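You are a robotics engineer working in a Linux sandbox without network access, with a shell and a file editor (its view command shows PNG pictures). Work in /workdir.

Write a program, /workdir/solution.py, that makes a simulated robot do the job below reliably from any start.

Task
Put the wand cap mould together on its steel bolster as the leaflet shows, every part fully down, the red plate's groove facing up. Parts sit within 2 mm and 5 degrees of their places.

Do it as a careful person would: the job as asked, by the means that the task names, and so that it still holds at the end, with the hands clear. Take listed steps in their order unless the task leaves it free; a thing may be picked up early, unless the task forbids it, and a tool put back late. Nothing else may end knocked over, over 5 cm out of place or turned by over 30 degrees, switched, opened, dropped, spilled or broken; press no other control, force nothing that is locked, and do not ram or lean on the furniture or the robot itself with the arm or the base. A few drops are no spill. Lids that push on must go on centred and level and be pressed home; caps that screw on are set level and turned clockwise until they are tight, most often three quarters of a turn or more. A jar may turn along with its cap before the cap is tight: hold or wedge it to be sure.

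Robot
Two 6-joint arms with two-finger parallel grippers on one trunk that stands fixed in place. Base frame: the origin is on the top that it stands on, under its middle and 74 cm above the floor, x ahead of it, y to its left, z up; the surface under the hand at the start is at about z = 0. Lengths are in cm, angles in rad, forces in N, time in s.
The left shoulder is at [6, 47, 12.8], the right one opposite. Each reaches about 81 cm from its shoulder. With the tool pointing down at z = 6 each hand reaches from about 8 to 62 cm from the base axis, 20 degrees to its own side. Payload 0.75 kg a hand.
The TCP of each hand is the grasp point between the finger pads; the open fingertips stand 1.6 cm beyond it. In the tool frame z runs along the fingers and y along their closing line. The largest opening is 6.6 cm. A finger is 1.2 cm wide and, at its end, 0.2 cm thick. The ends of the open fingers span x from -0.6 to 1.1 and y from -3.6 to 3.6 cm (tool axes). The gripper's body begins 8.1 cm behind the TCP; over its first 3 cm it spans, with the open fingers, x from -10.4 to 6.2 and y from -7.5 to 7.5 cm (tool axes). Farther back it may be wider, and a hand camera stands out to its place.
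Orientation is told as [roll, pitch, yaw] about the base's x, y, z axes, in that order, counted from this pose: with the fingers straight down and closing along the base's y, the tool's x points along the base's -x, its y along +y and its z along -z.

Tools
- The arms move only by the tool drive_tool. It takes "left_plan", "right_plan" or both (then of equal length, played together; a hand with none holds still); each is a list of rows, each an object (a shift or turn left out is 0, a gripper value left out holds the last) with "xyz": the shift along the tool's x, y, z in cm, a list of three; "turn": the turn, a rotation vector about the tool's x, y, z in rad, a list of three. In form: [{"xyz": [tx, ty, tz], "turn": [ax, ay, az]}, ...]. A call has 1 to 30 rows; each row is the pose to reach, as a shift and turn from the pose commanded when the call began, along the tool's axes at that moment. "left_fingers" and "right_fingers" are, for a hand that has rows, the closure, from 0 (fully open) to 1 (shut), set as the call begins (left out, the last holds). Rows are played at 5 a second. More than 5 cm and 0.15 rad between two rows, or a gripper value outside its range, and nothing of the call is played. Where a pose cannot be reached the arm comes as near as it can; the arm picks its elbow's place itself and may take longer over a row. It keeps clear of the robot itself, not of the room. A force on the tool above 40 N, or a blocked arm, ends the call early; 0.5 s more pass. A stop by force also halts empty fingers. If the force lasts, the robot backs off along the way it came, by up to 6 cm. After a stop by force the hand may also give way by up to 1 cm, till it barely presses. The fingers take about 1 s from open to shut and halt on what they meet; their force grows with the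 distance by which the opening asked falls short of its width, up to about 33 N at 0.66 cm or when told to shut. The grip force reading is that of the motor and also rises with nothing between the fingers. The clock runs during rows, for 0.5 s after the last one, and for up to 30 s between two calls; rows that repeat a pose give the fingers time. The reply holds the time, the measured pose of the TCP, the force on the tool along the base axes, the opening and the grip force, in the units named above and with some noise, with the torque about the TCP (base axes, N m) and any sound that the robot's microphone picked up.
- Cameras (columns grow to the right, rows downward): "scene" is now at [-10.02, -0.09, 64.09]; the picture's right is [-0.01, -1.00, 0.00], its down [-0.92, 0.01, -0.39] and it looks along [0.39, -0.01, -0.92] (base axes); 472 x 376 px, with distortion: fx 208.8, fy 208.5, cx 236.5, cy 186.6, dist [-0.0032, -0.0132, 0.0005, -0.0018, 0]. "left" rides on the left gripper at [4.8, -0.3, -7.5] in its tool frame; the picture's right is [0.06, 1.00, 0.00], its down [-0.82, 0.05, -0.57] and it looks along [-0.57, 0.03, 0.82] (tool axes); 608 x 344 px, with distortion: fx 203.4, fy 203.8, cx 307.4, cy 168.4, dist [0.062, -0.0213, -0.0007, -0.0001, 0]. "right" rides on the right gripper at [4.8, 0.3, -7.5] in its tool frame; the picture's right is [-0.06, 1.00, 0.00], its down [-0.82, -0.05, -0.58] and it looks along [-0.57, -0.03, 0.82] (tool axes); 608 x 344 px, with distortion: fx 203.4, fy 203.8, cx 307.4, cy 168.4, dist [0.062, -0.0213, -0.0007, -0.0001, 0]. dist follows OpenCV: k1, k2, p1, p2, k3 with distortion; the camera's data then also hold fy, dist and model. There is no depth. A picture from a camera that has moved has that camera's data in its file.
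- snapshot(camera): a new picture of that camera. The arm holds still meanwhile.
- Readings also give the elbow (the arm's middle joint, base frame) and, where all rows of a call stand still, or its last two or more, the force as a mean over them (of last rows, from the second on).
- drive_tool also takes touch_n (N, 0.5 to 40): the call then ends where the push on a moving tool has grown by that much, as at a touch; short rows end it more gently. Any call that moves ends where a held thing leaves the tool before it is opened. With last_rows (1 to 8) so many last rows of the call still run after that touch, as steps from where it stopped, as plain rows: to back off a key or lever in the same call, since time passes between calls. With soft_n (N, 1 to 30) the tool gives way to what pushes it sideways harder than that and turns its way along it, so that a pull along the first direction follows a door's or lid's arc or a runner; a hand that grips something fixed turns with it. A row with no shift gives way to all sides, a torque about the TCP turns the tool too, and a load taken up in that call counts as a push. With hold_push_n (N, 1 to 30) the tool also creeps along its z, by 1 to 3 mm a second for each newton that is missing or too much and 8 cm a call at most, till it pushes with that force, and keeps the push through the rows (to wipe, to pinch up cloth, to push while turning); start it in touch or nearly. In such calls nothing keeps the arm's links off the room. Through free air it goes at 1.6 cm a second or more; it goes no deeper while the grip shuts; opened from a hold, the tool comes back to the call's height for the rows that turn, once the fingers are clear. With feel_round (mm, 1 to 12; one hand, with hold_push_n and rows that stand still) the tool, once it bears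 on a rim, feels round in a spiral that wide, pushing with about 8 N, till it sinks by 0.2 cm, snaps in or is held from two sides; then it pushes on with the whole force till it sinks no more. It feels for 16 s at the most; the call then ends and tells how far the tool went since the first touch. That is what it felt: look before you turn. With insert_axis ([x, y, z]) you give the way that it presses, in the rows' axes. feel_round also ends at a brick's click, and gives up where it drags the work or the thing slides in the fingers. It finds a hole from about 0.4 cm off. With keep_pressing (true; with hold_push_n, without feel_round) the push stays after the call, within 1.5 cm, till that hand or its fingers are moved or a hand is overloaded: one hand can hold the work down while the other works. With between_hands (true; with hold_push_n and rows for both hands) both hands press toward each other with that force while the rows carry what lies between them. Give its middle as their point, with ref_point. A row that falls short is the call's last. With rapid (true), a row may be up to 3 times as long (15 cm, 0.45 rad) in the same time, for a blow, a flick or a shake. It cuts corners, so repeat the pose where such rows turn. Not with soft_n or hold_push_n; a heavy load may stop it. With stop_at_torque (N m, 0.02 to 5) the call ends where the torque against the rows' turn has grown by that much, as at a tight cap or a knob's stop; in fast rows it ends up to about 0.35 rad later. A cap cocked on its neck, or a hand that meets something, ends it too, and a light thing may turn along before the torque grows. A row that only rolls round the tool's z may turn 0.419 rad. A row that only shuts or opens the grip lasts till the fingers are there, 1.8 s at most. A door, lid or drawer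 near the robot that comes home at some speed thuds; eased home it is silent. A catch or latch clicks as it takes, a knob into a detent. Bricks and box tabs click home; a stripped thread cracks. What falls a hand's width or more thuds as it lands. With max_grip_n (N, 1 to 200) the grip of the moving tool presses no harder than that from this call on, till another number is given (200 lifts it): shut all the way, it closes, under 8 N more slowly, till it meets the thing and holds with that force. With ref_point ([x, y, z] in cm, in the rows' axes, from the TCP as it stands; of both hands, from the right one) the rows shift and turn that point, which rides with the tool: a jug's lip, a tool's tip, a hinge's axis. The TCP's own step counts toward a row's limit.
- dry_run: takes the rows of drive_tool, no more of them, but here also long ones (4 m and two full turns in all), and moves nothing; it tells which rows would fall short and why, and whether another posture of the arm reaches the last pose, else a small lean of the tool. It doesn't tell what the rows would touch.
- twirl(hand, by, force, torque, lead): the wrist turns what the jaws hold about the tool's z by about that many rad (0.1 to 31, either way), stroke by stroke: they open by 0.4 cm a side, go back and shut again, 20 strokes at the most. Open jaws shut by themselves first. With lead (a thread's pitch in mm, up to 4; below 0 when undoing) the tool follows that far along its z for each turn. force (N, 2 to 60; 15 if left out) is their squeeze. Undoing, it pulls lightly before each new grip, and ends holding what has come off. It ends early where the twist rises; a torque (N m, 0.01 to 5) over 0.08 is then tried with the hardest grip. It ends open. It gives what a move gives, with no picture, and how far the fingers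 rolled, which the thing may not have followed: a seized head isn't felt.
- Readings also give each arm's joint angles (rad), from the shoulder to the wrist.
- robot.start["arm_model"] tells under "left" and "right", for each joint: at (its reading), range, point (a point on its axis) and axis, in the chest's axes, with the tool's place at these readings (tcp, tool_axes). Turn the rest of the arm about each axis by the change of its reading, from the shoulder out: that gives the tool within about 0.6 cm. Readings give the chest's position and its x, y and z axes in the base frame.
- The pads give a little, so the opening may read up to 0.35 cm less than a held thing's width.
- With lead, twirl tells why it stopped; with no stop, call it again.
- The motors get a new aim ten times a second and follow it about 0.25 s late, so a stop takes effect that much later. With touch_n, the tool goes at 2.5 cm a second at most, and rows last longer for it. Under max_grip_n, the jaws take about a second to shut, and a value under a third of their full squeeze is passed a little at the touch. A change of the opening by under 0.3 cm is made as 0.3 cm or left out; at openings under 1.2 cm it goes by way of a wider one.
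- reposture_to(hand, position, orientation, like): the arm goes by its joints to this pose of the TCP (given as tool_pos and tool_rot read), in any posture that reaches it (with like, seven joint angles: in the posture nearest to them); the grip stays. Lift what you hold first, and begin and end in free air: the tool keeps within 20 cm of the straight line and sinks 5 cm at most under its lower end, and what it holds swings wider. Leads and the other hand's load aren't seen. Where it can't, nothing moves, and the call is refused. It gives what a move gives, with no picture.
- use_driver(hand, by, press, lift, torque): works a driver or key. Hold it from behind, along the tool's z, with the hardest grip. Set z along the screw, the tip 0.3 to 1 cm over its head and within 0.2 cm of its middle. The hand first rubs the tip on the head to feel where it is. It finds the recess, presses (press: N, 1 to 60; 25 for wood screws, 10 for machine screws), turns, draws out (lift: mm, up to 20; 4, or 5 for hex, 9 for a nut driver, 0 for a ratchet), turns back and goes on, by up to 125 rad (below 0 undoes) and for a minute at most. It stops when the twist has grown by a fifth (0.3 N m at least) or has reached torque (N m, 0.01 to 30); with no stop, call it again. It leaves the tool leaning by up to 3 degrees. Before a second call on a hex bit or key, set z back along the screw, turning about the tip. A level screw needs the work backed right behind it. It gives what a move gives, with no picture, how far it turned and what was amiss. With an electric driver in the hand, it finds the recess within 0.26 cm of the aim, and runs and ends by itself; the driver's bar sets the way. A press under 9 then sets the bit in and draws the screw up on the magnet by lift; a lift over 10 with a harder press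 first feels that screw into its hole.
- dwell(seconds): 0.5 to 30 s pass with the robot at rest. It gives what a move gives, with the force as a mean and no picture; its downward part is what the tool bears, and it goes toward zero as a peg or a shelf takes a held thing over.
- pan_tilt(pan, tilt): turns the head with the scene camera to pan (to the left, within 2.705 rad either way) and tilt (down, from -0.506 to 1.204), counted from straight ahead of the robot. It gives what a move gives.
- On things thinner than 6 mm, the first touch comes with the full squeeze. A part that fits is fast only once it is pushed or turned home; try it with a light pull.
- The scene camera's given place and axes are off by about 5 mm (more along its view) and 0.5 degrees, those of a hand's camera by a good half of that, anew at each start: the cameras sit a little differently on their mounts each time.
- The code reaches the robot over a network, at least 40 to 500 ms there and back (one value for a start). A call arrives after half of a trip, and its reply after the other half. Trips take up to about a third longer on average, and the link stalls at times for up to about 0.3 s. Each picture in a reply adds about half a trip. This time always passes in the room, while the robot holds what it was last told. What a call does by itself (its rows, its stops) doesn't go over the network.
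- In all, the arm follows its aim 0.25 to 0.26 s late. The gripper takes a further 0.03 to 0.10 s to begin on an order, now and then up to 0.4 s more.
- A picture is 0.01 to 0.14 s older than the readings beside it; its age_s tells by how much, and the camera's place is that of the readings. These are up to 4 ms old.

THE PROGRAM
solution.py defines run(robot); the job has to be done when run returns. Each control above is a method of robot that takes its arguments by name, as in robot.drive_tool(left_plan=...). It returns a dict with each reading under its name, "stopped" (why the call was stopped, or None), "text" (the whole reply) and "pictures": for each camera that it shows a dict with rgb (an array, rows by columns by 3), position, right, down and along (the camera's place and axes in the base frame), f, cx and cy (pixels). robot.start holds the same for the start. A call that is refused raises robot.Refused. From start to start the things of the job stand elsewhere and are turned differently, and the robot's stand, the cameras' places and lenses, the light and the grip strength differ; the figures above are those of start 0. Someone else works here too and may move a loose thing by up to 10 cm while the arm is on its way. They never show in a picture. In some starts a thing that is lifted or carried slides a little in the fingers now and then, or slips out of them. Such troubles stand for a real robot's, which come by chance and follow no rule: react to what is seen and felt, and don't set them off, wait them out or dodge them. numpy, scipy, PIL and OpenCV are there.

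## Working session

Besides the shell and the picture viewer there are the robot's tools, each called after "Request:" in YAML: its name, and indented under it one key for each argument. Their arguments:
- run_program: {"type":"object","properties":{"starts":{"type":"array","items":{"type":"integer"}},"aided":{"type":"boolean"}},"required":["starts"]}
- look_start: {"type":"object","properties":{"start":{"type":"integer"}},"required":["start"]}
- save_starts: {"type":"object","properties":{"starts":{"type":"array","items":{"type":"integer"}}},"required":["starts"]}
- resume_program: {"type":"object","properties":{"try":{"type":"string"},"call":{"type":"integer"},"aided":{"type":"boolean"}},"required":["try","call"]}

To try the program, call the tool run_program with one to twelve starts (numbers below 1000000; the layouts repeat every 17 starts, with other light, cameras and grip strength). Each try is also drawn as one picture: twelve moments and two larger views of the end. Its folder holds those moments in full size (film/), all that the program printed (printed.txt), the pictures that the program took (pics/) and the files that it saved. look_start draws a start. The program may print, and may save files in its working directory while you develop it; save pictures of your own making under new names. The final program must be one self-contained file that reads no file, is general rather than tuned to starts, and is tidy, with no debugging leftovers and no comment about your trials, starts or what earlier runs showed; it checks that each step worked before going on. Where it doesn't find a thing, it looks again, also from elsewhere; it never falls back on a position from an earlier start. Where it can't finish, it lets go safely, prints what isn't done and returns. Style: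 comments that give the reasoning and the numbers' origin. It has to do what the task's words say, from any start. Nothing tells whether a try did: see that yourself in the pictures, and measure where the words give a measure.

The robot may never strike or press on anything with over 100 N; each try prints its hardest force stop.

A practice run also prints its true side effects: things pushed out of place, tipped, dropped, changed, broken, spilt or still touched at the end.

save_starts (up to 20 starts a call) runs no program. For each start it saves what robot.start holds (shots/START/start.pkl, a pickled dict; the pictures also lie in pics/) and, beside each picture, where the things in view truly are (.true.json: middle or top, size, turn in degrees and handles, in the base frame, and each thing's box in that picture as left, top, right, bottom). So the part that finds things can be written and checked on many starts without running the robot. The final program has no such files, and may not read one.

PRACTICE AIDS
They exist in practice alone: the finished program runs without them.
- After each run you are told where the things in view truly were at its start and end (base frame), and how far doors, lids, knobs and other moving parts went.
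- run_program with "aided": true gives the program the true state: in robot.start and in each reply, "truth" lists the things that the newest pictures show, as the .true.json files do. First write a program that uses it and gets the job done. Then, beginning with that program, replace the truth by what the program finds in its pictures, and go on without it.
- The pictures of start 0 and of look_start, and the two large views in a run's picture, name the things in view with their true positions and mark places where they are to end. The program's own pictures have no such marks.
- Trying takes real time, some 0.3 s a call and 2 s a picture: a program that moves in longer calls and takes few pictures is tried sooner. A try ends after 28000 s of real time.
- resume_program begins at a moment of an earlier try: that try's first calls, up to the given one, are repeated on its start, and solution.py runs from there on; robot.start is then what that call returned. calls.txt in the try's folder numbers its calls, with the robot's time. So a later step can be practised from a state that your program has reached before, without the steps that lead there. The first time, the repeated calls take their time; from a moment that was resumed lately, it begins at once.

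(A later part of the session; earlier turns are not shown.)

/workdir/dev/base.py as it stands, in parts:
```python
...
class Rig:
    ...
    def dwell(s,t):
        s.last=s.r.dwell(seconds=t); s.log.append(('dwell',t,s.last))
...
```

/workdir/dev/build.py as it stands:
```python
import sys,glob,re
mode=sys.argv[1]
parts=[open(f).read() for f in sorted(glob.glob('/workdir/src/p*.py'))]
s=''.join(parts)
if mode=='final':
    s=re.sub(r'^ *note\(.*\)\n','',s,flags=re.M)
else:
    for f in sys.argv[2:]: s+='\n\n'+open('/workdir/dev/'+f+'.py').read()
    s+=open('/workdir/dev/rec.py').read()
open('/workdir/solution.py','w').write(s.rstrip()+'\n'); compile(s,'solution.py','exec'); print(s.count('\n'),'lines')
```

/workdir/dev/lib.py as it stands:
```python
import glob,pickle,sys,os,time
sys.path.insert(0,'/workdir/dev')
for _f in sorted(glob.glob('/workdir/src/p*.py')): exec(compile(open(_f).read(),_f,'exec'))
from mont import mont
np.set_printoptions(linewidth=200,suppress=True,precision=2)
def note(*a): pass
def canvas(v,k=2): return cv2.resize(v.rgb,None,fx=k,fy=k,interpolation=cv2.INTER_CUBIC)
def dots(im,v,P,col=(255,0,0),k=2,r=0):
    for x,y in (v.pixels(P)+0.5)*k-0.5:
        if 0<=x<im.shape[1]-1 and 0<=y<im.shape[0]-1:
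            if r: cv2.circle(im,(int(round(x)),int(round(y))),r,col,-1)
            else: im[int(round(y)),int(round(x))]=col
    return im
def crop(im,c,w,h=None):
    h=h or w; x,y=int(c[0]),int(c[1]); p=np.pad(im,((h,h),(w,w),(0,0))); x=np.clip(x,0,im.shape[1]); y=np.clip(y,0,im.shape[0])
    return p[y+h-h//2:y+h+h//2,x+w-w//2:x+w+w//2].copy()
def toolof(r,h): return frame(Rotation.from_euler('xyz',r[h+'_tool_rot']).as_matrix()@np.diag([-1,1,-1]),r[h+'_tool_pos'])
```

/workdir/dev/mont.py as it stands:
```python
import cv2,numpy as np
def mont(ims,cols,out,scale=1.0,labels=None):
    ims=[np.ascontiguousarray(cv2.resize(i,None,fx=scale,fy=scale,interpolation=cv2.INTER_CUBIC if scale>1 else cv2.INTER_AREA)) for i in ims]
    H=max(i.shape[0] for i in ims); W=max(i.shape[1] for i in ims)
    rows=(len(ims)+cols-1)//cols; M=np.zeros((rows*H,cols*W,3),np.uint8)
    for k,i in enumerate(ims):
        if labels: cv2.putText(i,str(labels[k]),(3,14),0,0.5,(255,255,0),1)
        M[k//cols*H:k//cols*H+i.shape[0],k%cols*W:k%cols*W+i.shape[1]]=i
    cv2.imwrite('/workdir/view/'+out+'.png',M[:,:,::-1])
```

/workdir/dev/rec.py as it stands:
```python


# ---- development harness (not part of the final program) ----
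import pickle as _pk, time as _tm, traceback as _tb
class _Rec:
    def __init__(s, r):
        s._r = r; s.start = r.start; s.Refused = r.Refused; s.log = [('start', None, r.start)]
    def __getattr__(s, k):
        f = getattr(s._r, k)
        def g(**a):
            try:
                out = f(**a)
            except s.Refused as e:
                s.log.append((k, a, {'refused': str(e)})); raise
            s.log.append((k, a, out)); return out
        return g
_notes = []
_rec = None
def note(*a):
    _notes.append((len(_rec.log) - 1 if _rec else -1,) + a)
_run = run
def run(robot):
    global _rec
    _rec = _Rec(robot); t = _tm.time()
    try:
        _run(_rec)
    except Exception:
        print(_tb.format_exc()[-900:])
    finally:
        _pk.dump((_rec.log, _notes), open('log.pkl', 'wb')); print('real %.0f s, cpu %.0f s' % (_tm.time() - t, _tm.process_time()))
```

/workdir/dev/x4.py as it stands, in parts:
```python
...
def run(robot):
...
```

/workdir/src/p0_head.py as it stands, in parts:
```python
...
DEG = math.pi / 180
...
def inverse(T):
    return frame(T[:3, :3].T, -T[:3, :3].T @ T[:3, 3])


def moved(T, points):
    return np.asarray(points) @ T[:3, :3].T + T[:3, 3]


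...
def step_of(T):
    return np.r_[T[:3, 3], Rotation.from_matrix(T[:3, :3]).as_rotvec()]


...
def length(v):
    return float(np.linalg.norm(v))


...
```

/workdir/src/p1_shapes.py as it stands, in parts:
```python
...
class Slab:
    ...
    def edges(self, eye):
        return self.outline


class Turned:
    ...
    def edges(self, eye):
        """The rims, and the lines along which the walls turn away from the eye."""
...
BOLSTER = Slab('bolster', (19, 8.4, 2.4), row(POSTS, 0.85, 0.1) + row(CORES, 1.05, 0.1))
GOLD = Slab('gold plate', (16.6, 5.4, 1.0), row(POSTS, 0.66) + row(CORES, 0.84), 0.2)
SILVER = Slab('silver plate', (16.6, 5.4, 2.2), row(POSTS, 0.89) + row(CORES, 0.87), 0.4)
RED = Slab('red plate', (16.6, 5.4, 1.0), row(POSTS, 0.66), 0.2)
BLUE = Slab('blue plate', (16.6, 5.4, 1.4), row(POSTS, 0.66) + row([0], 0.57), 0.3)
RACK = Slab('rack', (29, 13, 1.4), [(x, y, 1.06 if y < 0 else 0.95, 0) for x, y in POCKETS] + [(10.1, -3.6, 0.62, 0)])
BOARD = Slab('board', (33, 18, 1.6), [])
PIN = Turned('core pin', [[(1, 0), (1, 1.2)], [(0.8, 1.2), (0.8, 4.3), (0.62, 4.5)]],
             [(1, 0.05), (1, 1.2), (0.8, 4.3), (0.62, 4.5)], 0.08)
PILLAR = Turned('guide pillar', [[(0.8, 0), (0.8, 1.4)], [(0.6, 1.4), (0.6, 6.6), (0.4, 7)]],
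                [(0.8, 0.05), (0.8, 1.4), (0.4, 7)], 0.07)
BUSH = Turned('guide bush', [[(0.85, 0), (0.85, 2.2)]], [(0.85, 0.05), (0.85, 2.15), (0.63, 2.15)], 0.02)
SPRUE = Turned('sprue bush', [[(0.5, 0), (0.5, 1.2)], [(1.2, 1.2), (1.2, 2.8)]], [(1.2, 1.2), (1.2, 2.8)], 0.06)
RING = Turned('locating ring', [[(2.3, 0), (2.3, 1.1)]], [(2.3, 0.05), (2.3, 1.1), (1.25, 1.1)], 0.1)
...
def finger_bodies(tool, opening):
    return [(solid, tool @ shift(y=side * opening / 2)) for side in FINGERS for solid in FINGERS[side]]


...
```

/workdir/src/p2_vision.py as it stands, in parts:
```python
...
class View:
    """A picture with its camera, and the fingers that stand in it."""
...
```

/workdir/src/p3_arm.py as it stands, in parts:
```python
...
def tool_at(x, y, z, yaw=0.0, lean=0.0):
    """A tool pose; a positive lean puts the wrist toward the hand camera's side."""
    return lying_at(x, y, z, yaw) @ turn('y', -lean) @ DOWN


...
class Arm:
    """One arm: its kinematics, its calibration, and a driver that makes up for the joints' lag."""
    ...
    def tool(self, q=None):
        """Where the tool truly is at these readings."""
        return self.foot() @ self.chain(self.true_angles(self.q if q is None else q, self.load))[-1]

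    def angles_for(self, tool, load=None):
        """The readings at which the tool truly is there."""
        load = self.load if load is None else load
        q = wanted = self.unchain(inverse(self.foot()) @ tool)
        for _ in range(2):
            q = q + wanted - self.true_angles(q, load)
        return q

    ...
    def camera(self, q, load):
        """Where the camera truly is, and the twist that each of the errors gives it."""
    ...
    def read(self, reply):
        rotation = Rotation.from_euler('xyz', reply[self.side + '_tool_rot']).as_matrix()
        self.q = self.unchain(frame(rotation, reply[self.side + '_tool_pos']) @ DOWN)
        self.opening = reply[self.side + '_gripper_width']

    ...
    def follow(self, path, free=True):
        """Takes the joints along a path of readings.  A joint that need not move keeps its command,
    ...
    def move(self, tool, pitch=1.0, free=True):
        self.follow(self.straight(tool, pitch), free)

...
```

```bash
cd /workdir; cat >> dev/lib.py <<'E'
def load(run):
    d=[x for x in glob.glob(f'/workdir/runs/{run}*')][0] if not run.startswith('/') else run
    return pickle.load(open(d+'/log.pkl','rb'))
class _Rb: pass
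def views(log,notes):
    "index in log -> View with calibration as at that time"
    rb=_Rb(); rb.start=log[0][2]; arms={h:Arm(rb,h) for h in('left','right')}; out={}
    for n in notes:
        if n[1]=='look':
            _,_,h,q,ld,op,err,mount=n[:8]; a=arms[h]; a.q,a.load,a.opening,a.errors,a.mount=q,ld,op,err,mount
            v=View(log[n[0]][2]['pictures'][h],a.camera(q,ld)[0],finger_bodies(a.tool(),op)); v.tool=a.tool(); v.side=h; v.opening=op; v.truth=log[n[0]][2].get('truth'); out[n[0]]=v
    return out
SH={s.name:s for s in(BOLSTER,GOLD,SILVER,RED,BLUE,RACK,BOARD,PIN,PILLAR,BUSH,SPRUE,RING)}
E
cat > /tmp/a.py <<'E'
exec(open('/workdir/dev/lib.py').read())
log,notes=load('006_start0'); V=views(log,notes); ims=[];lab=[]
for n in notes:
    if n[1]=='fit' and n[2] in('pre','at','hover','down','end'):
        v=V[n[0]]; sh=SH[n[3]]; im=canvas(v,3); e=v.edges(sh,n[4],()); dots(im,v,moved(n[4],e[:,:3]),k=3)
        ims.append(crop(im,(930,330),380,560)); lab.append(n[2])
mont(ims,5,'a',1,lab)
for n in notes:
    if n[1]=='settle': print(n[2],n[3],n[4],n[5]*57)
E
python /tmp/a.py; head -12 runs/006_start0/printed.txt
```

```text
grasp 0 [-0.09 -0.01  0.06] [-0.03  0.09  0.03]
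grasp 1 [0.19 0.01 0.22] [-0.04 -0.54 -0.13]
grasp 2 [-0.03  0.03 -0.12] [ 0.16 -0.06 -0.07]
grasp 3 [-0.04 -0.01 -0.16] [ 0.06 -0.04 -0.02]
grasp 4 [ 0.03  0.05 -0.38] [ 0.14 -0.17 -0.18]
grasp 5 [0.17 0.12 0.2 ] [ 0.19 -0.18  0.19]
grasp 6 [0.15 0.1  0.05] [ 0.14 -0.11 -0.29]
grasp 7 [-0.13 -0.05  0.14] [-0.03  0.38 -0.12]
grasp 8 [-0.09 -0.09  0.12] [-0.06  0.21  0.05]
grasp 9 [0.05 0.04 0.07] [ 0.28 -0.25  0.15]
hover 0 [-0.03 -0.01  0.03] [-0.06  0.02  0.02]
hover 1 [0.08 0.18 0.37] [ 0.59 -0.29 -0.22]
hover 2 [-0.13 -0.23 -0.33] [-0.18 -0.11  0.5 ]
hover 3 [-0.26 -0.24 -0.25] [-0.64  0.46 -0.08]
hover 4 [-0.02  0.13 -0.26] [ 0.08 -0.03  0.09]
hover 5 [-0.1  -0.21 -0.18] [-0.66  0.19  0.31]
hover 6 [ 0.08 -0.06  0.26] [-0.09  0.12  0.07]
hover 7 [0.18 0.21 0.19] [ 0.6  -0.33 -0.3 ]
hover 8 [-0.09 -0.    0.18] [ 0.31  0.16 -0.2 ]
hover 9 [-0.03  0.1   0.24] [ 0.58 -0.23  0.32]
entry 0 [ 0.1  -0.16 -0.13] [-0.3   0.02 -0.4 ]
entry 1 [ 0.1   0.1  -0.05] [0.16 0.09 0.01]
entry 2 [-0.07 -0.14 -0.21] [-0.36  0.39  0.23]
entry 3 [ 0.06  0.04 -0.2 ] [ 0.06  0.21 -0.2 ]
entry 4 [ 0.06  0.03 -0.36] [ 0.02  0.31 -0.21]
entry 5 [-0.05 -0.02  0.1 ] [0.12 0.07 0.36]
entry 6 [0.14 0.04 0.38] [ 0.32 -0.51  0.13]
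entry 7 [-0.15 -0.08 -0.14] [-0.19  0.23 -0.04]
entry 8 [-0.05  0.19 -0.09] [ 0.29 -0.09 -0.13]
entry 9 [ 0.09 -0.01 -0.21] [-0.25 -0.45  0.19]
grasp 0 [ 0.06  0.06 -0.06] [ 0.4  -0.1   0.33]
grasp 1 [0.1  0.11 0.13] [ 0.34 -0.26 -0.34]
grasp 2 [0.03 0.06 0.18] [ 0.12  0.21 -0.04]
grasp 3 [0.03 0.06 0.19] [ 0.12  0.21 -0.04]
grasp 4 [0.02 0.05 0.21] [ 0.12  0.21 -0.04]
grasp 5 [-0.14 -0.05 -0.08] [-0.38  0.11 -0.05]
grasp 6 [ 0.03 -0.1  -0.17] [-0.51 -0.47 -0.02]
grasp 7 [ 0.06  0.01 -0.26] [-0.22 -0.25  0.4 ]
grasp 8 [0.01 0.02 0.08] [-0.16  0.11  0.  ]
hover 0 [-0.18 -0.01  0.09] [-0.23 -0.02 -0.2 ]
hover 1 [0.01 0.08 0.22] [ 0.15 -0.74  0.21]
hover 2 [0.13 0.   0.38] [-0.08 -0.61 -0.1 ]
hover 3 [-0.04 -0.11 -0.56] [-0.28  0.35 -0.08]
hover 4 [0.02 0.27 0.23] [ 0.27 -0.05 -0.01]
hover 5 [0.18 0.19 0.52] [ 0.13 -0.54 -0.16]
hover 6 [-0.    0.01 -0.06] [-0.13 -0.09  0.04]
entry 0 [ 0.   -0.14 -0.14] [-0.29  0.06  0.26]
entry 1 [ 0.01 -0.13 -0.16] [-0.29  0.06  0.14]
entry 2 [ 0.08  0.11 -0.12] [ 0.28 -0.01 -0.04]
entry 3 [-0.01  0.04 -0.08] [ 0.02  0.38 -0.04]
entry 4 [-0.03  0.05 -0.1 ] [ 0.06  0.45 -0.02]
entry 5 [-0.02  0.01 -0.16] [-0.05  0.41 -0.02]
cal 1.00 147 [-0.17  0.09 -0.17  1.27  0.55  1.07]
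cal 1.00 152 [ 0.2  -0.07  0.09 -0.92 -0.2  -0.1 ]
cal 1.00 182 [-0.08 -0.06 -0.04 -0.26  0.05  0.  ]
cal 1.00 121 [ 0.01  0.    0.01 -0.06 -0.15  0.  ]
cal 1.00 136 [-0.11  0.04 -0.08  0.63 -0.15 -0.13]
cal 1.00 182 [-0.06  0.08  0.04  0.01 -0.14 -0.04]
cal 1.00 134 [ 0.04 -0.13  0.01  0.39  0.22  0.02]
cal 1.00 155 [-0.67  0.18  0.02  0.08  0.64 -0.13]
cal 1.00 157 [-0.1   0.05  0.03  0.07 -0.02 -0.06]
cal 1.00 182 [ 0.09  0.02 -0.02 -0.07  0.    0.06]
cal 1.00 122 [ 0.02  0.02 -0.02 -0.34 -0.1   0.02]
cal 1.00 127 [ 0.14  0.    0.    0.02 -0.08  0.03]
```

View /workdir/view/a.png

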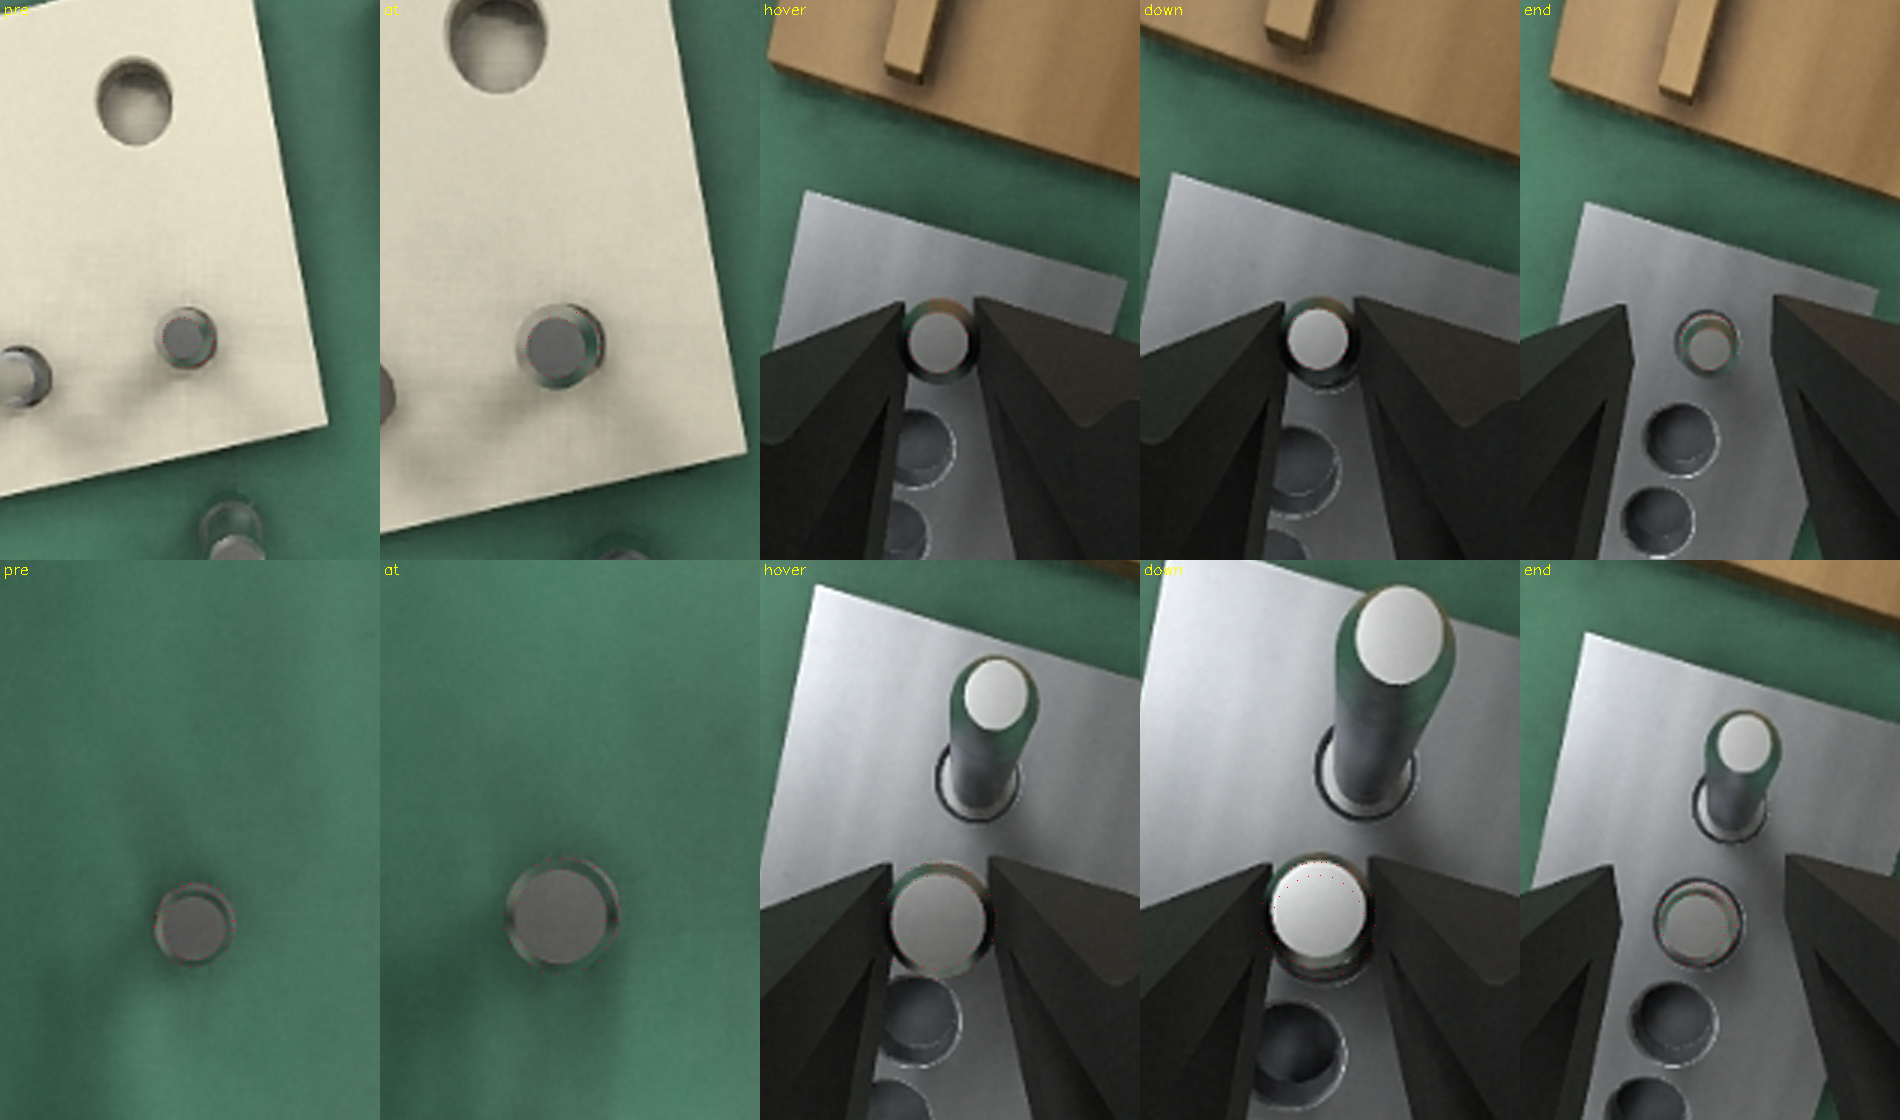

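```bash
cd /workdir; cat > /tmp/a.py <<'E'
exec(open('/workdir/dev/lib.py').read())
np.set_printoptions(precision=1,formatter={'float':lambda x:'%5.1f'%x})
log,notes=load('006_start0'); prev=None;k=0
for n in notes:
    if n[1]=='follow' and n[2]=='right':
        _,_,h,q0,g,q1,aim,hd,sl,ld,free=n
        if prev is not None and np.abs(g-q0).max()<.03 and k<42:
            k+=1; print(n[0],'want',(g-q0)*1e3,'daim',(aim-prev)*1e3,'got',(q1-q0)*1e3,'lead',(aim-q1)*1e3)
        prev=aim
print(sl.T*1e3)
E
python /tmp/a.py
```

```text
38 want [  0.0   0.0   0.0   2.5   4.1   0.0] daim [  0.0   0.0   0.0   7.7  10.2   0.0] got [  0.8   1.2   7.4   6.1   1.4  -3.8] lead [  2.1   5.5   4.5  -2.6   3.5   2.2]
39 want [  0.0  -3.2  -5.2  -5.4   0.0   4.4] daim [  0.0 -38.2 -13.0  -8.1   0.0   5.8] got [  0.0  -2.2 -11.0  -7.3   7.0   6.0] lead [  2.0 -30.5   2.5  -3.4  -3.5   2.0]
40 want [  0.0   0.0   0.0   2.0   0.0   0.8] daim [  0.0   0.0   0.0   4.3   0.0   1.1] got [ -0.2  -0.6  -0.4   1.3  -0.5   0.1] lead [  2.2 -29.9   2.9  -0.5  -3.0   3.0]
41 want [  0.0   0.0   0.0   1.0   1.9   0.0] daim [  0.0   0.0   0.0   0.7   7.9   0.0] got [  0.3  -2.8  -2.1  -0.5   8.1   0.0] lead [  1.9 -27.1   5.1   0.7  -3.1   3.0]
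42 want [  0.0   2.4   8.2   1.0 -14.6  -1.7] daim [  0.0  37.0  15.3   0.1 -18.3  -6.8] got [ -0.0  -0.4  20.9   1.3 -20.9  -0.2] lead [  2.0  10.3  -0.5  -0.5  -0.6  -3.7]
43 want [  0.0   2.8 -12.7   0.0   6.2  -1.6] daim [  0.0   2.1 -13.3   0.0   7.8  -1.5] got [  1.2   0.5  -6.4  -2.3   6.5  -5.2] lead [  0.8  11.9  -7.4   1.8   0.7  -0.0]
44 want [  0.0   0.0   0.0  -0.9  -9.0   3.1] daim [  0.0   0.0   0.0  -6.8 -13.2   6.6] got [ -0.5   4.7  -7.7  -2.1  -6.4   1.4] lead [  1.3   7.2   0.3  -2.9  -6.0   5.2]
45 want [  0.0   0.0   0.0   2.3   7.0   3.8] daim [  0.0   0.0   0.0   5.1  13.4   3.0] got [ -0.0   0.4  -0.6   3.0   1.3   2.8] lead [  1.3   6.8   0.9  -0.8   6.1   5.4]
46 want [  0.0   0.0   0.0   0.0   6.3   1.2] daim [  0.0   0.0   0.0   0.0   3.4   0.6] got [ -0.7  -0.4   1.3   0.7   8.4   3.7] lead [  1.9   7.2  -0.5  -1.5   1.0   2.3]
47 want [  0.0   0.0   0.0   0.0  -3.4  -4.1] daim [  0.0   0.0   0.0   0.0  -8.4  -8.5] got [  0.5  -0.1   0.3  -0.6  -2.4  -4.1] lead [  1.4   7.3  -0.7  -0.8  -5.1  -2.1]
56 want [  0.0   0.0   0.0   0.8   0.9   0.0] daim [  0.0   0.0   0.0   1.1   6.2   0.0] got [  0.0   8.1  -6.5  -1.3  11.8  -0.2] lead [ -2.6   4.2  -0.6   8.3  -2.0   3.8]
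57 want [  0.0  -7.6   4.4   0.9  -9.3   1.1] daim [  0.0 -44.3  -1.1  -0.1 -11.8   6.6] got [ -0.0   2.7 -24.9   0.4   4.1  15.4] lead [ -2.6 -42.8  23.2   7.8 -18.0  -4.9]
58 want [  0.0 -10.3  29.3   0.0 -13.4 -14.3] daim [  0.0  -8.4  10.5   0.0  -8.3 -15.4] got [ -0.9  -9.7  22.0   0.8 -19.4 -19.5] lead [ -1.7 -41.5  11.7   7.1  -7.0  -0.8]
59 want [  0.0   0.0   0.0   2.4  13.0   6.4] daim [  0.0   0.0   0.0   2.9  16.9   7.6] got [  0.2  -5.5   7.2  -1.4  11.8   8.0] lead [ -1.9 -36.0   4.4  11.4  -1.8  -1.1]
60 want [  1.2   4.9   0.0   1.0  -5.8  -2.8] daim [  6.0  46.4   0.0  -1.2 -14.4  -5.3] got [  0.7  -1.0   8.2   4.3 -20.7  -2.9] lead [  3.4  11.4  -3.8   5.9   4.5  -3.5]
61 want [  0.0   0.0   0.0  -1.6   9.2  -2.4] daim [  0.0   0.0   0.0  -3.0   5.3  -2.5] got [  2.7   2.6   6.8  -3.7   0.3  -1.4] lead [  0.7   8.8 -10.6   6.6   9.5  -4.5]
62 want [ -2.3   3.3 -15.0   0.0  14.6   1.6] daim [ -5.5   3.6  -8.6   0.0  10.7   5.6] got [ -1.8   7.3 -18.6  -0.1  27.4   1.3] lead [ -3.0   5.2  -0.6   6.7  -7.2  -0.2]
63 want [  0.0   0.0   0.0  -1.0 -10.8   1.6] daim [  0.0   0.0   0.0  -2.0  -8.4   1.4] got [  0.2   5.6 -10.3  -4.8  -4.7   0.3] lead [ -3.2  -0.4   9.7   9.5 -10.8   0.9]
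64 want [  0.0   0.0   0.0   2.6   1.5   4.3] daim [  0.0   0.0   0.0   2.2  12.7   4.0] got [ -0.6   0.4   0.7   0.7   3.2  10.6] lead [ -2.6  -0.8   9.0  11.0  -1.3  -5.7]
65 want [  0.0   0.0   0.0   3.5  -2.2  -7.3] daim [  0.0   0.0   0.0   2.5  -9.0  -6.3] got [  0.0  -0.6   1.6   0.5  -3.8  -0.5] lead [ -2.6  -0.3   7.4  13.1  -6.5 -11.6]
68 want [  0.0   0.0   0.0  -7.6   2.9   8.9] daim [  0.0   0.0   0.0  -5.1  11.1   8.9] got [  0.6  -6.6  12.7  -7.3  -2.2   8.0] lead [  1.3 -34.8   0.7   6.6   4.9  -0.8]
69 want [  0.0   0.0   0.0  -0.7  -5.1  -1.8] daim [  0.0   0.0   0.0  -0.6 -16.3  -6.6] got [ -0.0  -0.0  -3.2  -0.0  -8.3   1.2] lead [  1.3 -34.8   3.9   6.0  -3.1  -8.6]
70 want [  0.0   0.0   0.0  -0.9   6.3  -2.0] daim [  0.0   0.0   0.0  -0.9  12.5  -0.4] got [  0.1   1.3  -3.8  -0.2  12.3  -3.8] lead [  1.2 -36.1   7.7   5.3  -2.9  -5.1]
71 want [  0.0   0.0   0.0  -1.3  -2.7   3.1] daim [  0.0   0.0   0.0  -1.3  -6.0   6.6] got [  0.5  -2.0  -1.5  -1.5   1.9   1.1] lead [  0.7 -34.0   9.2   5.4 -10.8   0.4]
72 want [ -2.4   6.5   0.0   5.0  -4.6   0.0] daim [ -6.2  47.8   0.0   8.9  -2.1   0.0] got [ -1.4   8.1   0.0   1.0  -7.1   6.9] lead [ -4.1   5.7   9.1  13.4  -5.9  -6.5]
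73 want [  0.0   0.0   0.0   1.4   1.9  -6.2] daim [  0.0   0.0   0.0  -0.5   7.9  -5.5] got [ -1.2   6.3  -2.6   8.0   6.2  -3.9] lead [ -2.9  -0.6  11.7   4.9  -4.2  -8.1]
74 want [  0.0  -7.9   3.0  -3.9  -3.7  -3.5] daim [  0.0 -48.6   1.6  -4.0  -7.9  -2.1] got [ -0.6  -6.5  -3.9  -5.4  -2.9  -4.8] lead [ -2.2 -42.7  17.2   6.3  -9.2  -5.4]
75 want [  0.0   0.0   0.0   2.9   5.6   2.5] daim [  0.0   0.0   0.0   5.9  12.8   7.1] got [ -1.4  -1.5   2.6   0.5   9.5  -0.1] lead [ -0.8 -41.3  14.6  11.7  -6.0   1.8]
76 want [  0.0   0.0   0.0   6.2  -5.4   0.0] daim [  0.0   0.0   0.0   4.9  -9.0   0.0] got [  0.1  -3.3   5.5   9.5  -8.4   3.1] lead [ -0.9 -38.0   9.1   7.2  -6.5  -1.2]
77 want [  0.0   0.0   0.0  -3.0  -1.2  -4.0] daim [  0.0   0.0   0.0  -4.7  -3.0  -8.1] got [  0.3   0.7  -2.3  -4.0  -3.6   0.2] lead [ -1.1 -38.7  11.3   6.5  -5.9  -9.6]
79 want [  0.0  12.9   0.0   0.0   0.0   0.0] daim [  0.0  59.7   0.0   0.0   0.0   0.0] got [  1.3   0.3  12.6   0.9  -6.3  -6.0] lead [ -0.8  18.8   1.1   3.1   0.1  -0.7]
94 want [  0.0   0.0   0.0  -1.6  -4.0  -4.7] daim [  0.0   0.0   0.0  -1.7   1.7 -10.2] got [  2.0   1.2   5.9  -1.6  -8.4  -8.6] lead [  0.1  11.7   4.5   4.9  -0.4  -8.4]
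95 want [  0.0   0.0   0.0  -3.2  -7.1   9.6] daim [  0.0   0.0   0.0  -3.2  -8.5  14.5] got [  0.8  -0.5   1.5  -3.9  -6.1  10.1] lead [ -0.6  12.2   3.0   5.6  -2.8  -4.0]
96 want [  0.0   0.0   0.0   0.0  -3.4   1.4] daim [  0.0   0.0   0.0   0.0  -2.9   1.7] got [  0.0   0.2   0.1  -0.0  -0.3   0.0] lead [ -0.6  12.0   2.9   5.6  -5.5  -2.3]
97 want [  0.0   0.0   0.0   0.0  -3.4   1.4] daim [  0.0   0.0   0.0   0.0  -2.1   1.1] got [ -0.2   0.8  -0.3  -0.1  -0.5  -0.1] lead [ -0.4  11.2   3.2   5.7  -7.1  -1.2]
98 want [ -2.4  -3.7  -4.1   3.6   6.4  -5.1] daim [ -5.5 -36.8 -11.9   6.5  14.5 -12.6] got [ -5.6  -7.8  -4.1   2.2   2.8  -8.3] lead [ -0.4 -17.8  -4.6  10.0   4.6  -5.5]
99 want [  0.0   0.0   0.0   6.0   4.5  -3.5] daim [  0.0   0.0   0.0   5.4   3.1  -5.1] got [ -0.6  -1.7  -2.0   9.8   4.2  -7.3] lead [  0.2 -16.1  -2.7   5.6   3.5  -3.3]
100 want [  0.0   0.0   0.0  -2.8   4.8   1.9] daim [  0.0   0.0   0.0  -3.6   4.7   5.1] got [  0.8  -1.6   0.8  -1.4   5.7   9.2] lead [ -0.5 -14.5  -3.4   3.3   2.5  -7.4]
101 want [  3.1   7.3   1.2  -7.1  -6.3   1.3] daim [  6.6  37.9  13.7  -6.3 -13.5   5.5] got [  3.6   6.4   5.2  -7.9 -12.4   3.3] lead [  2.5  17.1   5.1   4.9   1.4  -5.2]
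111 want [  0.0   0.0   0.0   6.0   5.0   4.4] daim [  0.0   0.0   0.0   7.6  11.3   4.6] got [ -0.1   2.7  -0.8   4.0   7.8  10.1] lead [  3.4   1.1  10.2   8.9  -1.1  -1.9]
112 want [  0.0   0.0   0.0   2.2  -2.9  -6.0] daim [  0.0   0.0   0.0   1.4  -8.5  -8.1] got [  1.9  -1.1   8.3   3.2  -9.7  -8.5] lead [  1.5   2.1   1.9   7.1   0.1  -1.5]
113 want [  2.2  -5.5  -4.6 -12.3   2.8   8.2] daim [  3.5 -48.8 -12.9 -15.5   4.4  10.3] got [  3.7 -11.9 -11.1 -15.9   7.5  10.9] lead [  1.3 -34.8   0.1   7.5  -3.0  -2.1]
[[  0.7  19.0  -1.8   2.8   1.6   1.0]
 [  2.3  10.6   4.9   2.4   2.0   1.6]]
```

```bash
cd /workdir; cat > dev/x5.py <<'E'
def sweep(arm,tool):
    q1=arm.angles_for(tool); n=int(max(np.abs(q1-arm.q).max()/.09,length(tool[:3,3]-arm.tool()[:3,3])/2.5))+3
    arm.follow([arm.q+(q1-arm.q)*(1-math.cos(t))/2 for t in np.linspace(0,math.pi,n+1)[1:]])
def run(robot):
    arms={h:Arm(robot,h) for h in('left','right')}; L,R=arms['left'],arms['right']
    sweep(L,tool_at(25,38,25)); sweep(R,tool_at(30,0,18,-70*DEG,-25*DEG)); R.move(tool_at(30,0,14,-70*DEG,-25*DEG))
    def rec(tag,r): R.read(r); note('t',tag,R.q.copy(),R.tool())
    for i in range(3): rec('dwell',robot.dwell(seconds=1))
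    for i in range(10): rec('zero',robot.drive_tool(right_plan=[{'xyz':[0,0,0]}]))
    for i in range(6): rec('zero5',robot.drive_tool(right_plan=[{'xyz':[0,0,0]}]*5))
    for i in range(14): rec('y.05',robot.drive_tool(right_plan=[{'xyz':[0,.05,0]}]))
    for i in range(14): rec('y-.05h',robot.drive_tool(right_plan=[{'xyz':[0,-.05,0]}]*3))
    for i in range(14): rec('roll3',robot.drive_tool(right_plan=[{'turn':[0,0,.003]}]))
    for i in range(14): rec('x.1',robot.drive_tool(right_plan=[{'xyz':[.1,0,0]}]))
    for i in range(3): rec('dwell',robot.dwell(seconds=1))
    for i in range(14): rec('x-.1',robot.drive_tool(right_plan=[{'xyz':[-.1,0,0]}]))
E
python dev/build.py dev x5
```

```text
756 lines
```

Request:
run_program:
  starts: [0]

```text
start 0: the program ran to its end; ended at 112 s after 95 calls; force stops 0; side effects: none; picture: runs/007_start0/film.png
truly, at the start (base frame, cm): mould bolster middle [32.4, 2.9, 1.2], turned -89.0 degrees; gold stripper plate middle [34.8, 36.0, 2.1], turned 0.0 degrees; silver cavity plate middle [22.6, -4.7, 1.1], turned -97.0 degrees; red runner plate middle [34.8, 44.5, 2.1], turned 0.0 degrees; blue top plate middle [34.8, 27.5, 2.3], turned 0.0 degrees; core pin middle [15.6, -8.9, 2.3], turned -10.0 degrees; core pin middle [43.0, -14.4, 2.3], turned 23.0 degrees; core pin middle [8.6, -27.7, 2.3], turned -112.0 degrees; core pin middle [18.3, -22.5, 2.3], turned -127.0 degrees; guide pillar middle [36.8, -14.5, 4.1], turned -90.0 degrees; guide bush middle [36.8, -24.9, 1.7], turned -90.0 degrees; guide pillar middle [36.8, -19.7, 4.1], turned -90.0 degrees; guide bush middle [41.8, 3.5, 1.1], turned 3.0 degrees; sprue bush middle [24.1, -36.6, 1.4], turned -138.0 degrees; locating ring middle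 [37.7, -45.0, 0.6], turned -167.0 degrees; plate board middle [34.8, 31.7, 0.8], turned -90.0 degrees
truly, at the end (base frame, cm): mould bolster middle [32.4, 2.9, 1.2], turned -89.0 degrees; gold stripper plate middle [34.8, 36.0, 2.1], turned 0.0 degrees; silver cavity plate middle [22.6, -4.7, 1.1], turned -97.0 degrees; red runner plate middle [34.8, 44.5, 2.1], turned 0.0 degrees; blue top plate middle [34.8, 27.5, 2.3], turned 0.0 degrees; core pin middle [15.6, -8.9, 2.3], turned -10.0 degrees; core pin middle [43.0, -14.4, 2.3], turned 23.0 degrees; core pin middle [8.6, -27.7, 2.3], turned -112.0 degrees; core pin middle [18.3, -22.5, 2.3], turned -127.0 degrees; guide pillar middle [36.8, -14.5, 4.1], turned -90.0 degrees; guide bush middle [36.8, -24.9, 1.7], turned -90.0 degrees; guide pillar middle [36.8, -19.7, 4.1], turned -90.0 degrees; guide bush middle [41.8, 3.5, 1.1], turned 3.0 degrees; sprue bush middle [24.1, -36.6, 1.4], turned -138.0 degrees; locating ring middle [37.7, -45.0, 0.6], turned -167.0 degrees; mould leaflet middle [57.3, 2.3, 13.3], turned -93.0 degrees
real 51 s, cpu 1 s
```

```bash
cd /workdir; cat > /tmp/a.py <<'E'
exec(open('/workdir/dev/lib.py').read())
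np.set_printoptions(precision=1,formatter={'float':lambda x:'%5.1f'%x})
log,notes=load('007_start0'); prev=None
for n in notes:
    if n[1]=='t':
        if prev: print('%-6s'%n[2],(n[3]-prev[3])*1e3,step_of(inverse(prev[4])@n[4])*[10,10,10,1e3,1e3,1e3])
        prev=n
E
python /tmp/a.py
```

```text
dwell  [ -0.1   1.1  -0.1   1.3   0.8  -1.0] [ -0.1  -0.2   0.5   2.0   0.0   0.0]
dwell  [ -0.2  -0.4   1.6   0.3  -1.1  -0.8] [ -0.3  -0.1   0.2   0.0  -0.0  -0.0]
zero   [  0.2  -0.1   0.8   0.1  -0.7  -0.1] [ -0.1  -0.1   0.2   0.0  -0.0   0.0]
zero   [  0.0   0.1   0.5   0.1  -0.6  -0.2] [ -0.1  -0.0   0.2  -0.0   0.0   0.0]
zero   [  0.3  -0.3   1.1   0.1  -0.9   0.0] [ -0.0  -0.2   0.2   0.0  -0.0  -0.0]
zero   [ -0.4   1.5  -2.1   1.0   2.4  -0.6] [  0.0   0.0   0.1   2.0   0.0   0.0]
zero   [  0.8   0.6  -0.8  -2.1   0.9   1.7] [ -0.1  -0.1   0.2   0.0  -2.0  -0.0]
zero   [  0.0   0.1   0.5   0.1  -0.6  -0.2] [ -0.1  -0.0   0.2  -0.0  -0.0   0.0]
zero   [ -0.1   0.5  -0.8  -0.0   0.3   0.1] [  0.1   0.1   0.0  -0.0   0.0   0.0]
zero   [  0.4  -0.5   1.6  -0.4  -1.8   2.0] [ -0.1  -0.1   0.2  -0.8  -0.0   1.8]
zero   [  0.0   0.1   0.2   0.1  -0.3  -0.1] [ -0.0  -0.0   0.1  -0.0   0.0   0.0]
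zero   [  0.1   0.4  -0.2  -0.0  -0.2   0.1] [  0.0   0.0   0.1   0.0   0.0   0.0]
zero5  [  0.2  -0.0   1.4   0.7  -0.5  -0.6] [ -0.2  -0.3   0.4   1.0  -0.0   0.0]
zero5  [  0.0   0.1   0.5   0.1  -0.6  -0.2] [ -0.1  -0.0   0.2   0.0   0.0  -0.0]
zero5  [  0.3   0.2   0.3   0.0  -0.6   0.1] [  0.0  -0.1   0.2  -0.0   0.0   0.0]
zero5  [ -0.3   0.5  -0.2   0.1  -0.2  -0.5] [ -0.1   0.2   0.2   0.0  -0.0  -0.0]
zero5  [  0.0   0.1   0.5   0.1  -0.6  -0.2] [ -0.1  -0.0   0.2  -0.0   0.0  -0.0]
zero5  [ -0.3   1.1  -1.1   1.1   1.9  -0.8] [ -0.1  -0.1   0.2   2.0   0.0   0.0]
y.05   [  0.6   0.7  -1.4  -2.2   1.3   1.7] [ -0.0  -0.0   0.1   0.0  -2.0  -0.0]
y.05   [  0.1   0.3  -0.5  -0.1   0.1   0.2] [  0.1   0.0   0.0   0.0  -0.0  -0.0]
y.05   [ -0.8  -0.4   1.3   2.2  -1.4  -1.9] [ -0.0   0.1  -0.0   0.0   2.0   0.0]
y.05   [  0.6   1.6  -3.2  -1.5  -0.5   1.7] [  0.6   0.6   0.0  -2.0  -0.0  -0.0]
y.05   [ -0.1   1.1  -2.5   0.2   2.1  -1.6] [  0.2   0.2  -0.1   0.8   0.0  -1.8]
y.05   [ -0.6   0.4  -0.6   1.1   2.2  -0.9] [ -0.1  -0.2  -0.1   2.0   0.0  -0.0]
y.05   [ -0.2   0.6  -1.6  -0.1   1.0   0.2] [  0.1   0.2  -0.2  -0.0   0.0   0.0]
y.05   [ -1.0   0.6  -2.4  -0.5   1.3   1.7] [ -0.1   0.7  -0.5  -0.8  -0.0   1.8]
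y.05   [ -0.2   3.9  -7.7   0.4   5.2  -0.9] [  0.7   0.7  -0.1   1.8   0.0  -1.8]
y.05   [ -0.5  -0.0   1.7  -0.6  -3.0   1.0] [ -0.5   0.4   0.3  -1.8  -0.0   1.8]
y.05   [ -0.2   0.6  -1.4  -0.1   0.8   0.1] [  0.1   0.2  -0.1  -0.0  -0.0  -0.0]
y.05   [ -1.2   1.1  -3.4  -0.1   2.6  -0.2] [ -0.0   0.7  -0.6  -0.0   0.0   0.0]
y.05   [ -0.2   0.6  -1.4  -0.1   0.8   0.1] [  0.1   0.2  -0.1   0.0  -0.0  -0.0]
y.05   [ -0.2   0.6  -1.4  -0.1   0.8   0.1] [  0.1   0.2  -0.1  -0.0   0.0   0.0]
y-.05h [  0.0   0.1   0.5   0.1  -0.6  -0.2] [ -0.1  -0.0   0.2   0.0  -0.0   0.0]
y-.05h [ -0.1   0.5  -0.8  -0.0   0.3   0.1] [  0.1   0.1   0.0  -0.0   0.0  -0.0]
y-.05h [ -0.3   0.0   0.6   0.2  -0.5  -0.6] [ -0.2   0.1   0.1   0.0  -0.0   0.0]
y-.05h [ -0.1   0.5  -0.8  -0.0   0.3   0.1] [  0.1   0.1   0.0  -0.0   0.0   0.0]
y-.05h [  0.0   0.1   0.2   0.0  -0.3  -0.1] [ -0.0  -0.0   0.1  -0.0   0.0  -0.0]
y-.05h [ -0.1  -0.2   0.9   0.2  -0.7  -0.4] [ -0.2  -0.0   0.1   0.0  -0.0   0.0]
y-.05h [ -0.7   0.8  -0.0   1.3   1.2  -1.5] [ -0.3  -0.1   0.3   2.0   0.0  -0.0]
y-.05h [  0.8   0.5   1.6  -1.1  -0.3   2.2] [ -0.4  -0.4   0.8   1.2  -2.0   1.8]
y-.05h [ -0.1  -0.9   5.7  -0.3  -2.0  -0.7] [ -1.2  -0.7   1.0   1.6  -2.0   0.9]
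y-.05h [  0.1  -0.3   1.5   0.2  -1.1  -0.4] [ -0.2  -0.1   0.2   0.0  -0.0   0.0]
y-.05h [  0.7   0.8   4.6  -0.1  -4.6   0.6] [ -0.7  -0.3   1.6   0.2  -1.0   1.8]
y-.05h [  0.9  -1.0   1.6   0.1  -0.5  -0.3] [  0.2  -0.6   0.1   0.4  -0.0  -0.9]
y-.05h [  1.7  -0.5   1.9  -0.1  -1.9   1.2] [  0.4  -0.6   0.5  -0.0   0.0  -0.0]
y-.05h [  0.6   0.5   4.0  -0.4  -2.1   0.1] [ -0.9  -0.6   1.4   1.6  -2.0   0.9]
roll3  [ -0.3   0.0   0.6   3.1   0.4  -1.8] [  0.2  -0.3   0.1   2.0   2.0  -0.0]
roll3  [  0.2  -0.2   0.3  -0.0  -0.2   0.1] [  0.0  -0.1   0.0  -0.0  -0.0  -0.0]
roll3  [  0.0  -0.1  -0.2  -0.1   0.3   0.1] [  0.0  -0.0  -0.1   0.0  -0.0   0.0]
roll3  [ -0.2  -0.4   0.3  -2.1   4.7  11.7] [ -0.8  -0.6  -0.2   3.0  -3.9  11.0]
roll3  [ -0.2   0.9  -2.2   2.9   2.2   0.9] [  0.6  -0.2  -0.2   2.2   2.0   1.8]
roll3  [  0.6   0.5  -0.8  -0.6  -0.6  -1.9] [  0.3   0.1   0.1  -0.8  -0.1  -2.7]
roll3  [ -0.3  -0.8   1.5   2.0  -1.8   1.4] [  0.2  -0.1  -0.0  -0.2   2.1   2.7]
roll3  [  0.0  -0.1  -0.2  -0.1   0.3   0.1] [  0.0  -0.0  -0.1  -0.0   0.0   0.0]
roll3  [ -0.1   0.4  -1.0  -0.1   0.6   0.2] [  0.1   0.1  -0.1   0.0  -0.0   0.0]
roll3  [  0.3   0.4  -1.4  -3.2   3.6  12.9] [ -0.5  -0.2  -0.1   1.0  -3.8  11.0]
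roll3  [ -0.2  -0.6   1.1   1.8  -2.1   2.5] [  0.2   0.1  -0.0  -0.6   2.1   3.6]
roll3  [  0.0   0.0   0.0   0.0   0.0   0.0] [  0.0   0.0   0.0   0.0   0.0   0.0]
roll3  [  0.2  -0.1   0.5   0.0  -0.5  -0.0] [ -0.0  -0.1   0.1   0.0   0.0  -0.0]
roll3  [ -0.6   0.4   1.6   3.1  -1.7  -0.8] [ -0.1  -0.1   0.5   1.2   2.0   1.8]
x.1    [  0.0  -0.5   1.2   0.2  -0.8   4.3] [ -0.1  -0.1   0.1  -0.1   0.1   4.5]
x.1    [  0.4  -0.9  -2.1  -0.8   0.1   4.4] [  0.7   0.3  -0.9  -2.2   1.1   2.7]
x.1    [  0.4   0.1  -8.3  -2.0   6.6   4.1] [  1.4   0.4  -2.0  -1.0   0.0   0.0]
x.1    [  1.6  -0.9   1.7   2.2  -1.5   0.2] [  0.8  -0.9   0.3   1.0   2.0  -0.1]
x.1    [  1.0   1.0  -6.9  -0.1   2.8   3.8] [  1.7   0.4  -1.1  -1.4   2.0   0.9]
x.1    [  0.7   0.1  -2.8  -1.2   1.4   2.1] [  0.7   0.1  -0.6  -1.0   0.0  -0.0]
x.1    [  2.7   0.6  -3.7  -1.1   1.9   4.0] [  1.4  -0.6  -0.2  -0.0   0.0   0.0]
x.1    [  1.1   0.2  -3.5   0.4   0.6   0.1] [  1.3   0.1  -0.6  -1.2   2.0  -1.9]
x.1    [  1.1  -0.6  -3.9  -1.0   0.1   1.1] [  1.4   0.3  -1.1  -3.2   2.0  -1.9]
x.1    [  3.0   1.2  -5.2  -1.3   2.7   4.6] [  1.7  -0.5  -0.3  -0.0   0.0  -0.0]
x.1    [  1.3   0.3  -5.3  -1.3   1.9   3.4] [  1.4   0.3  -1.0  -2.0   1.0  -0.0]
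x.1    [  0.0   1.0  -2.0   0.3   1.6  -1.6] [  0.2   0.1  -0.0   0.8  -0.0  -1.8]
x.1    [  3.2   1.5  -2.3  -3.2  -0.1   6.3] [  0.9  -0.5   0.7  -0.8  -2.0   1.8]
x.1    [  1.3   2.4  -5.7   1.0   1.5   1.8] [  1.5   0.2  -0.1  -0.0   2.0  -0.0]
dwell  [  0.7   1.6  -2.9   0.1   1.7  -0.8] [  0.5  -0.0   0.1   0.8  -0.0  -1.8]
dwell  [ -0.1   0.4  -1.1  -0.1   0.6   0.2] [  0.1   0.1  -0.1  -0.0   0.0   0.0]
dwell  [  0.1   0.3  -0.5  -0.1   0.1   0.2] [  0.1   0.0   0.0   0.0  -0.0  -0.0]
x-.1   [ -0.1   0.6  -0.6   0.0   0.0  -0.1] [  0.0   0.1   0.1  -0.0  -0.0   0.0]
x-.1   [  0.0  -0.0   0.4  -0.1  -0.4  -1.9] [ -0.0   0.0   0.1  -0.2  -0.0  -1.8]
x-.1   [ -2.6  -0.3   3.0   0.7  -0.1  -3.5] [ -1.5   0.4   0.2   1.0  -1.0   0.0]
x-.1   [  0.8   0.5  -0.3  -2.9   1.1   1.9] [ -0.3  -0.2   0.3  -0.0  -3.0   0.1]
x-.1   [ -0.9   0.5   6.8  -0.1  -3.1  -1.4] [ -2.0  -0.3   1.8   2.2  -3.0   1.9]
x-.1   [ -3.4   0.0   1.9   3.5  -0.8  -5.2] [ -1.1   0.7  -0.1   1.0   2.0  -0.0]
x-.1   [  0.0   0.1   1.3  -0.5   1.4  -0.2] [ -0.6  -0.4   0.4   2.0  -2.0   0.0]
x-.1   [ -0.9  -0.9  10.8   0.3  -5.5  -2.4] [ -2.5  -0.7   2.2   2.2  -3.0   1.9]
x-.1   [ -0.3  -0.1   3.3   1.1  -2.0  -1.8] [ -0.6  -0.3   0.7   1.0   0.0   0.0]
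x-.1   [ -2.9   0.3   6.1   1.1  -2.0  -3.4] [ -2.4   0.2   1.2   2.2  -1.9   1.9]
x-.1   [ -1.5  -0.9   3.4   0.7  -1.8  -2.6] [ -1.0   0.2   0.2  -0.0   0.0  -0.0]
x-.1   [ -2.4   1.2  -0.5   1.2   1.1  -2.9] [ -0.8   0.7   0.0   1.0   0.0  -0.0]
x-.1   [  0.4  -0.0   6.0   0.4  -2.5  -2.7] [ -1.2  -0.8   1.6   2.4  -2.0  -0.8]
x-.1   [ -2.2  -2.3   8.3  -0.3  -3.6  -2.0] [ -2.2  -0.1   0.7   0.2  -1.9   1.9]
```

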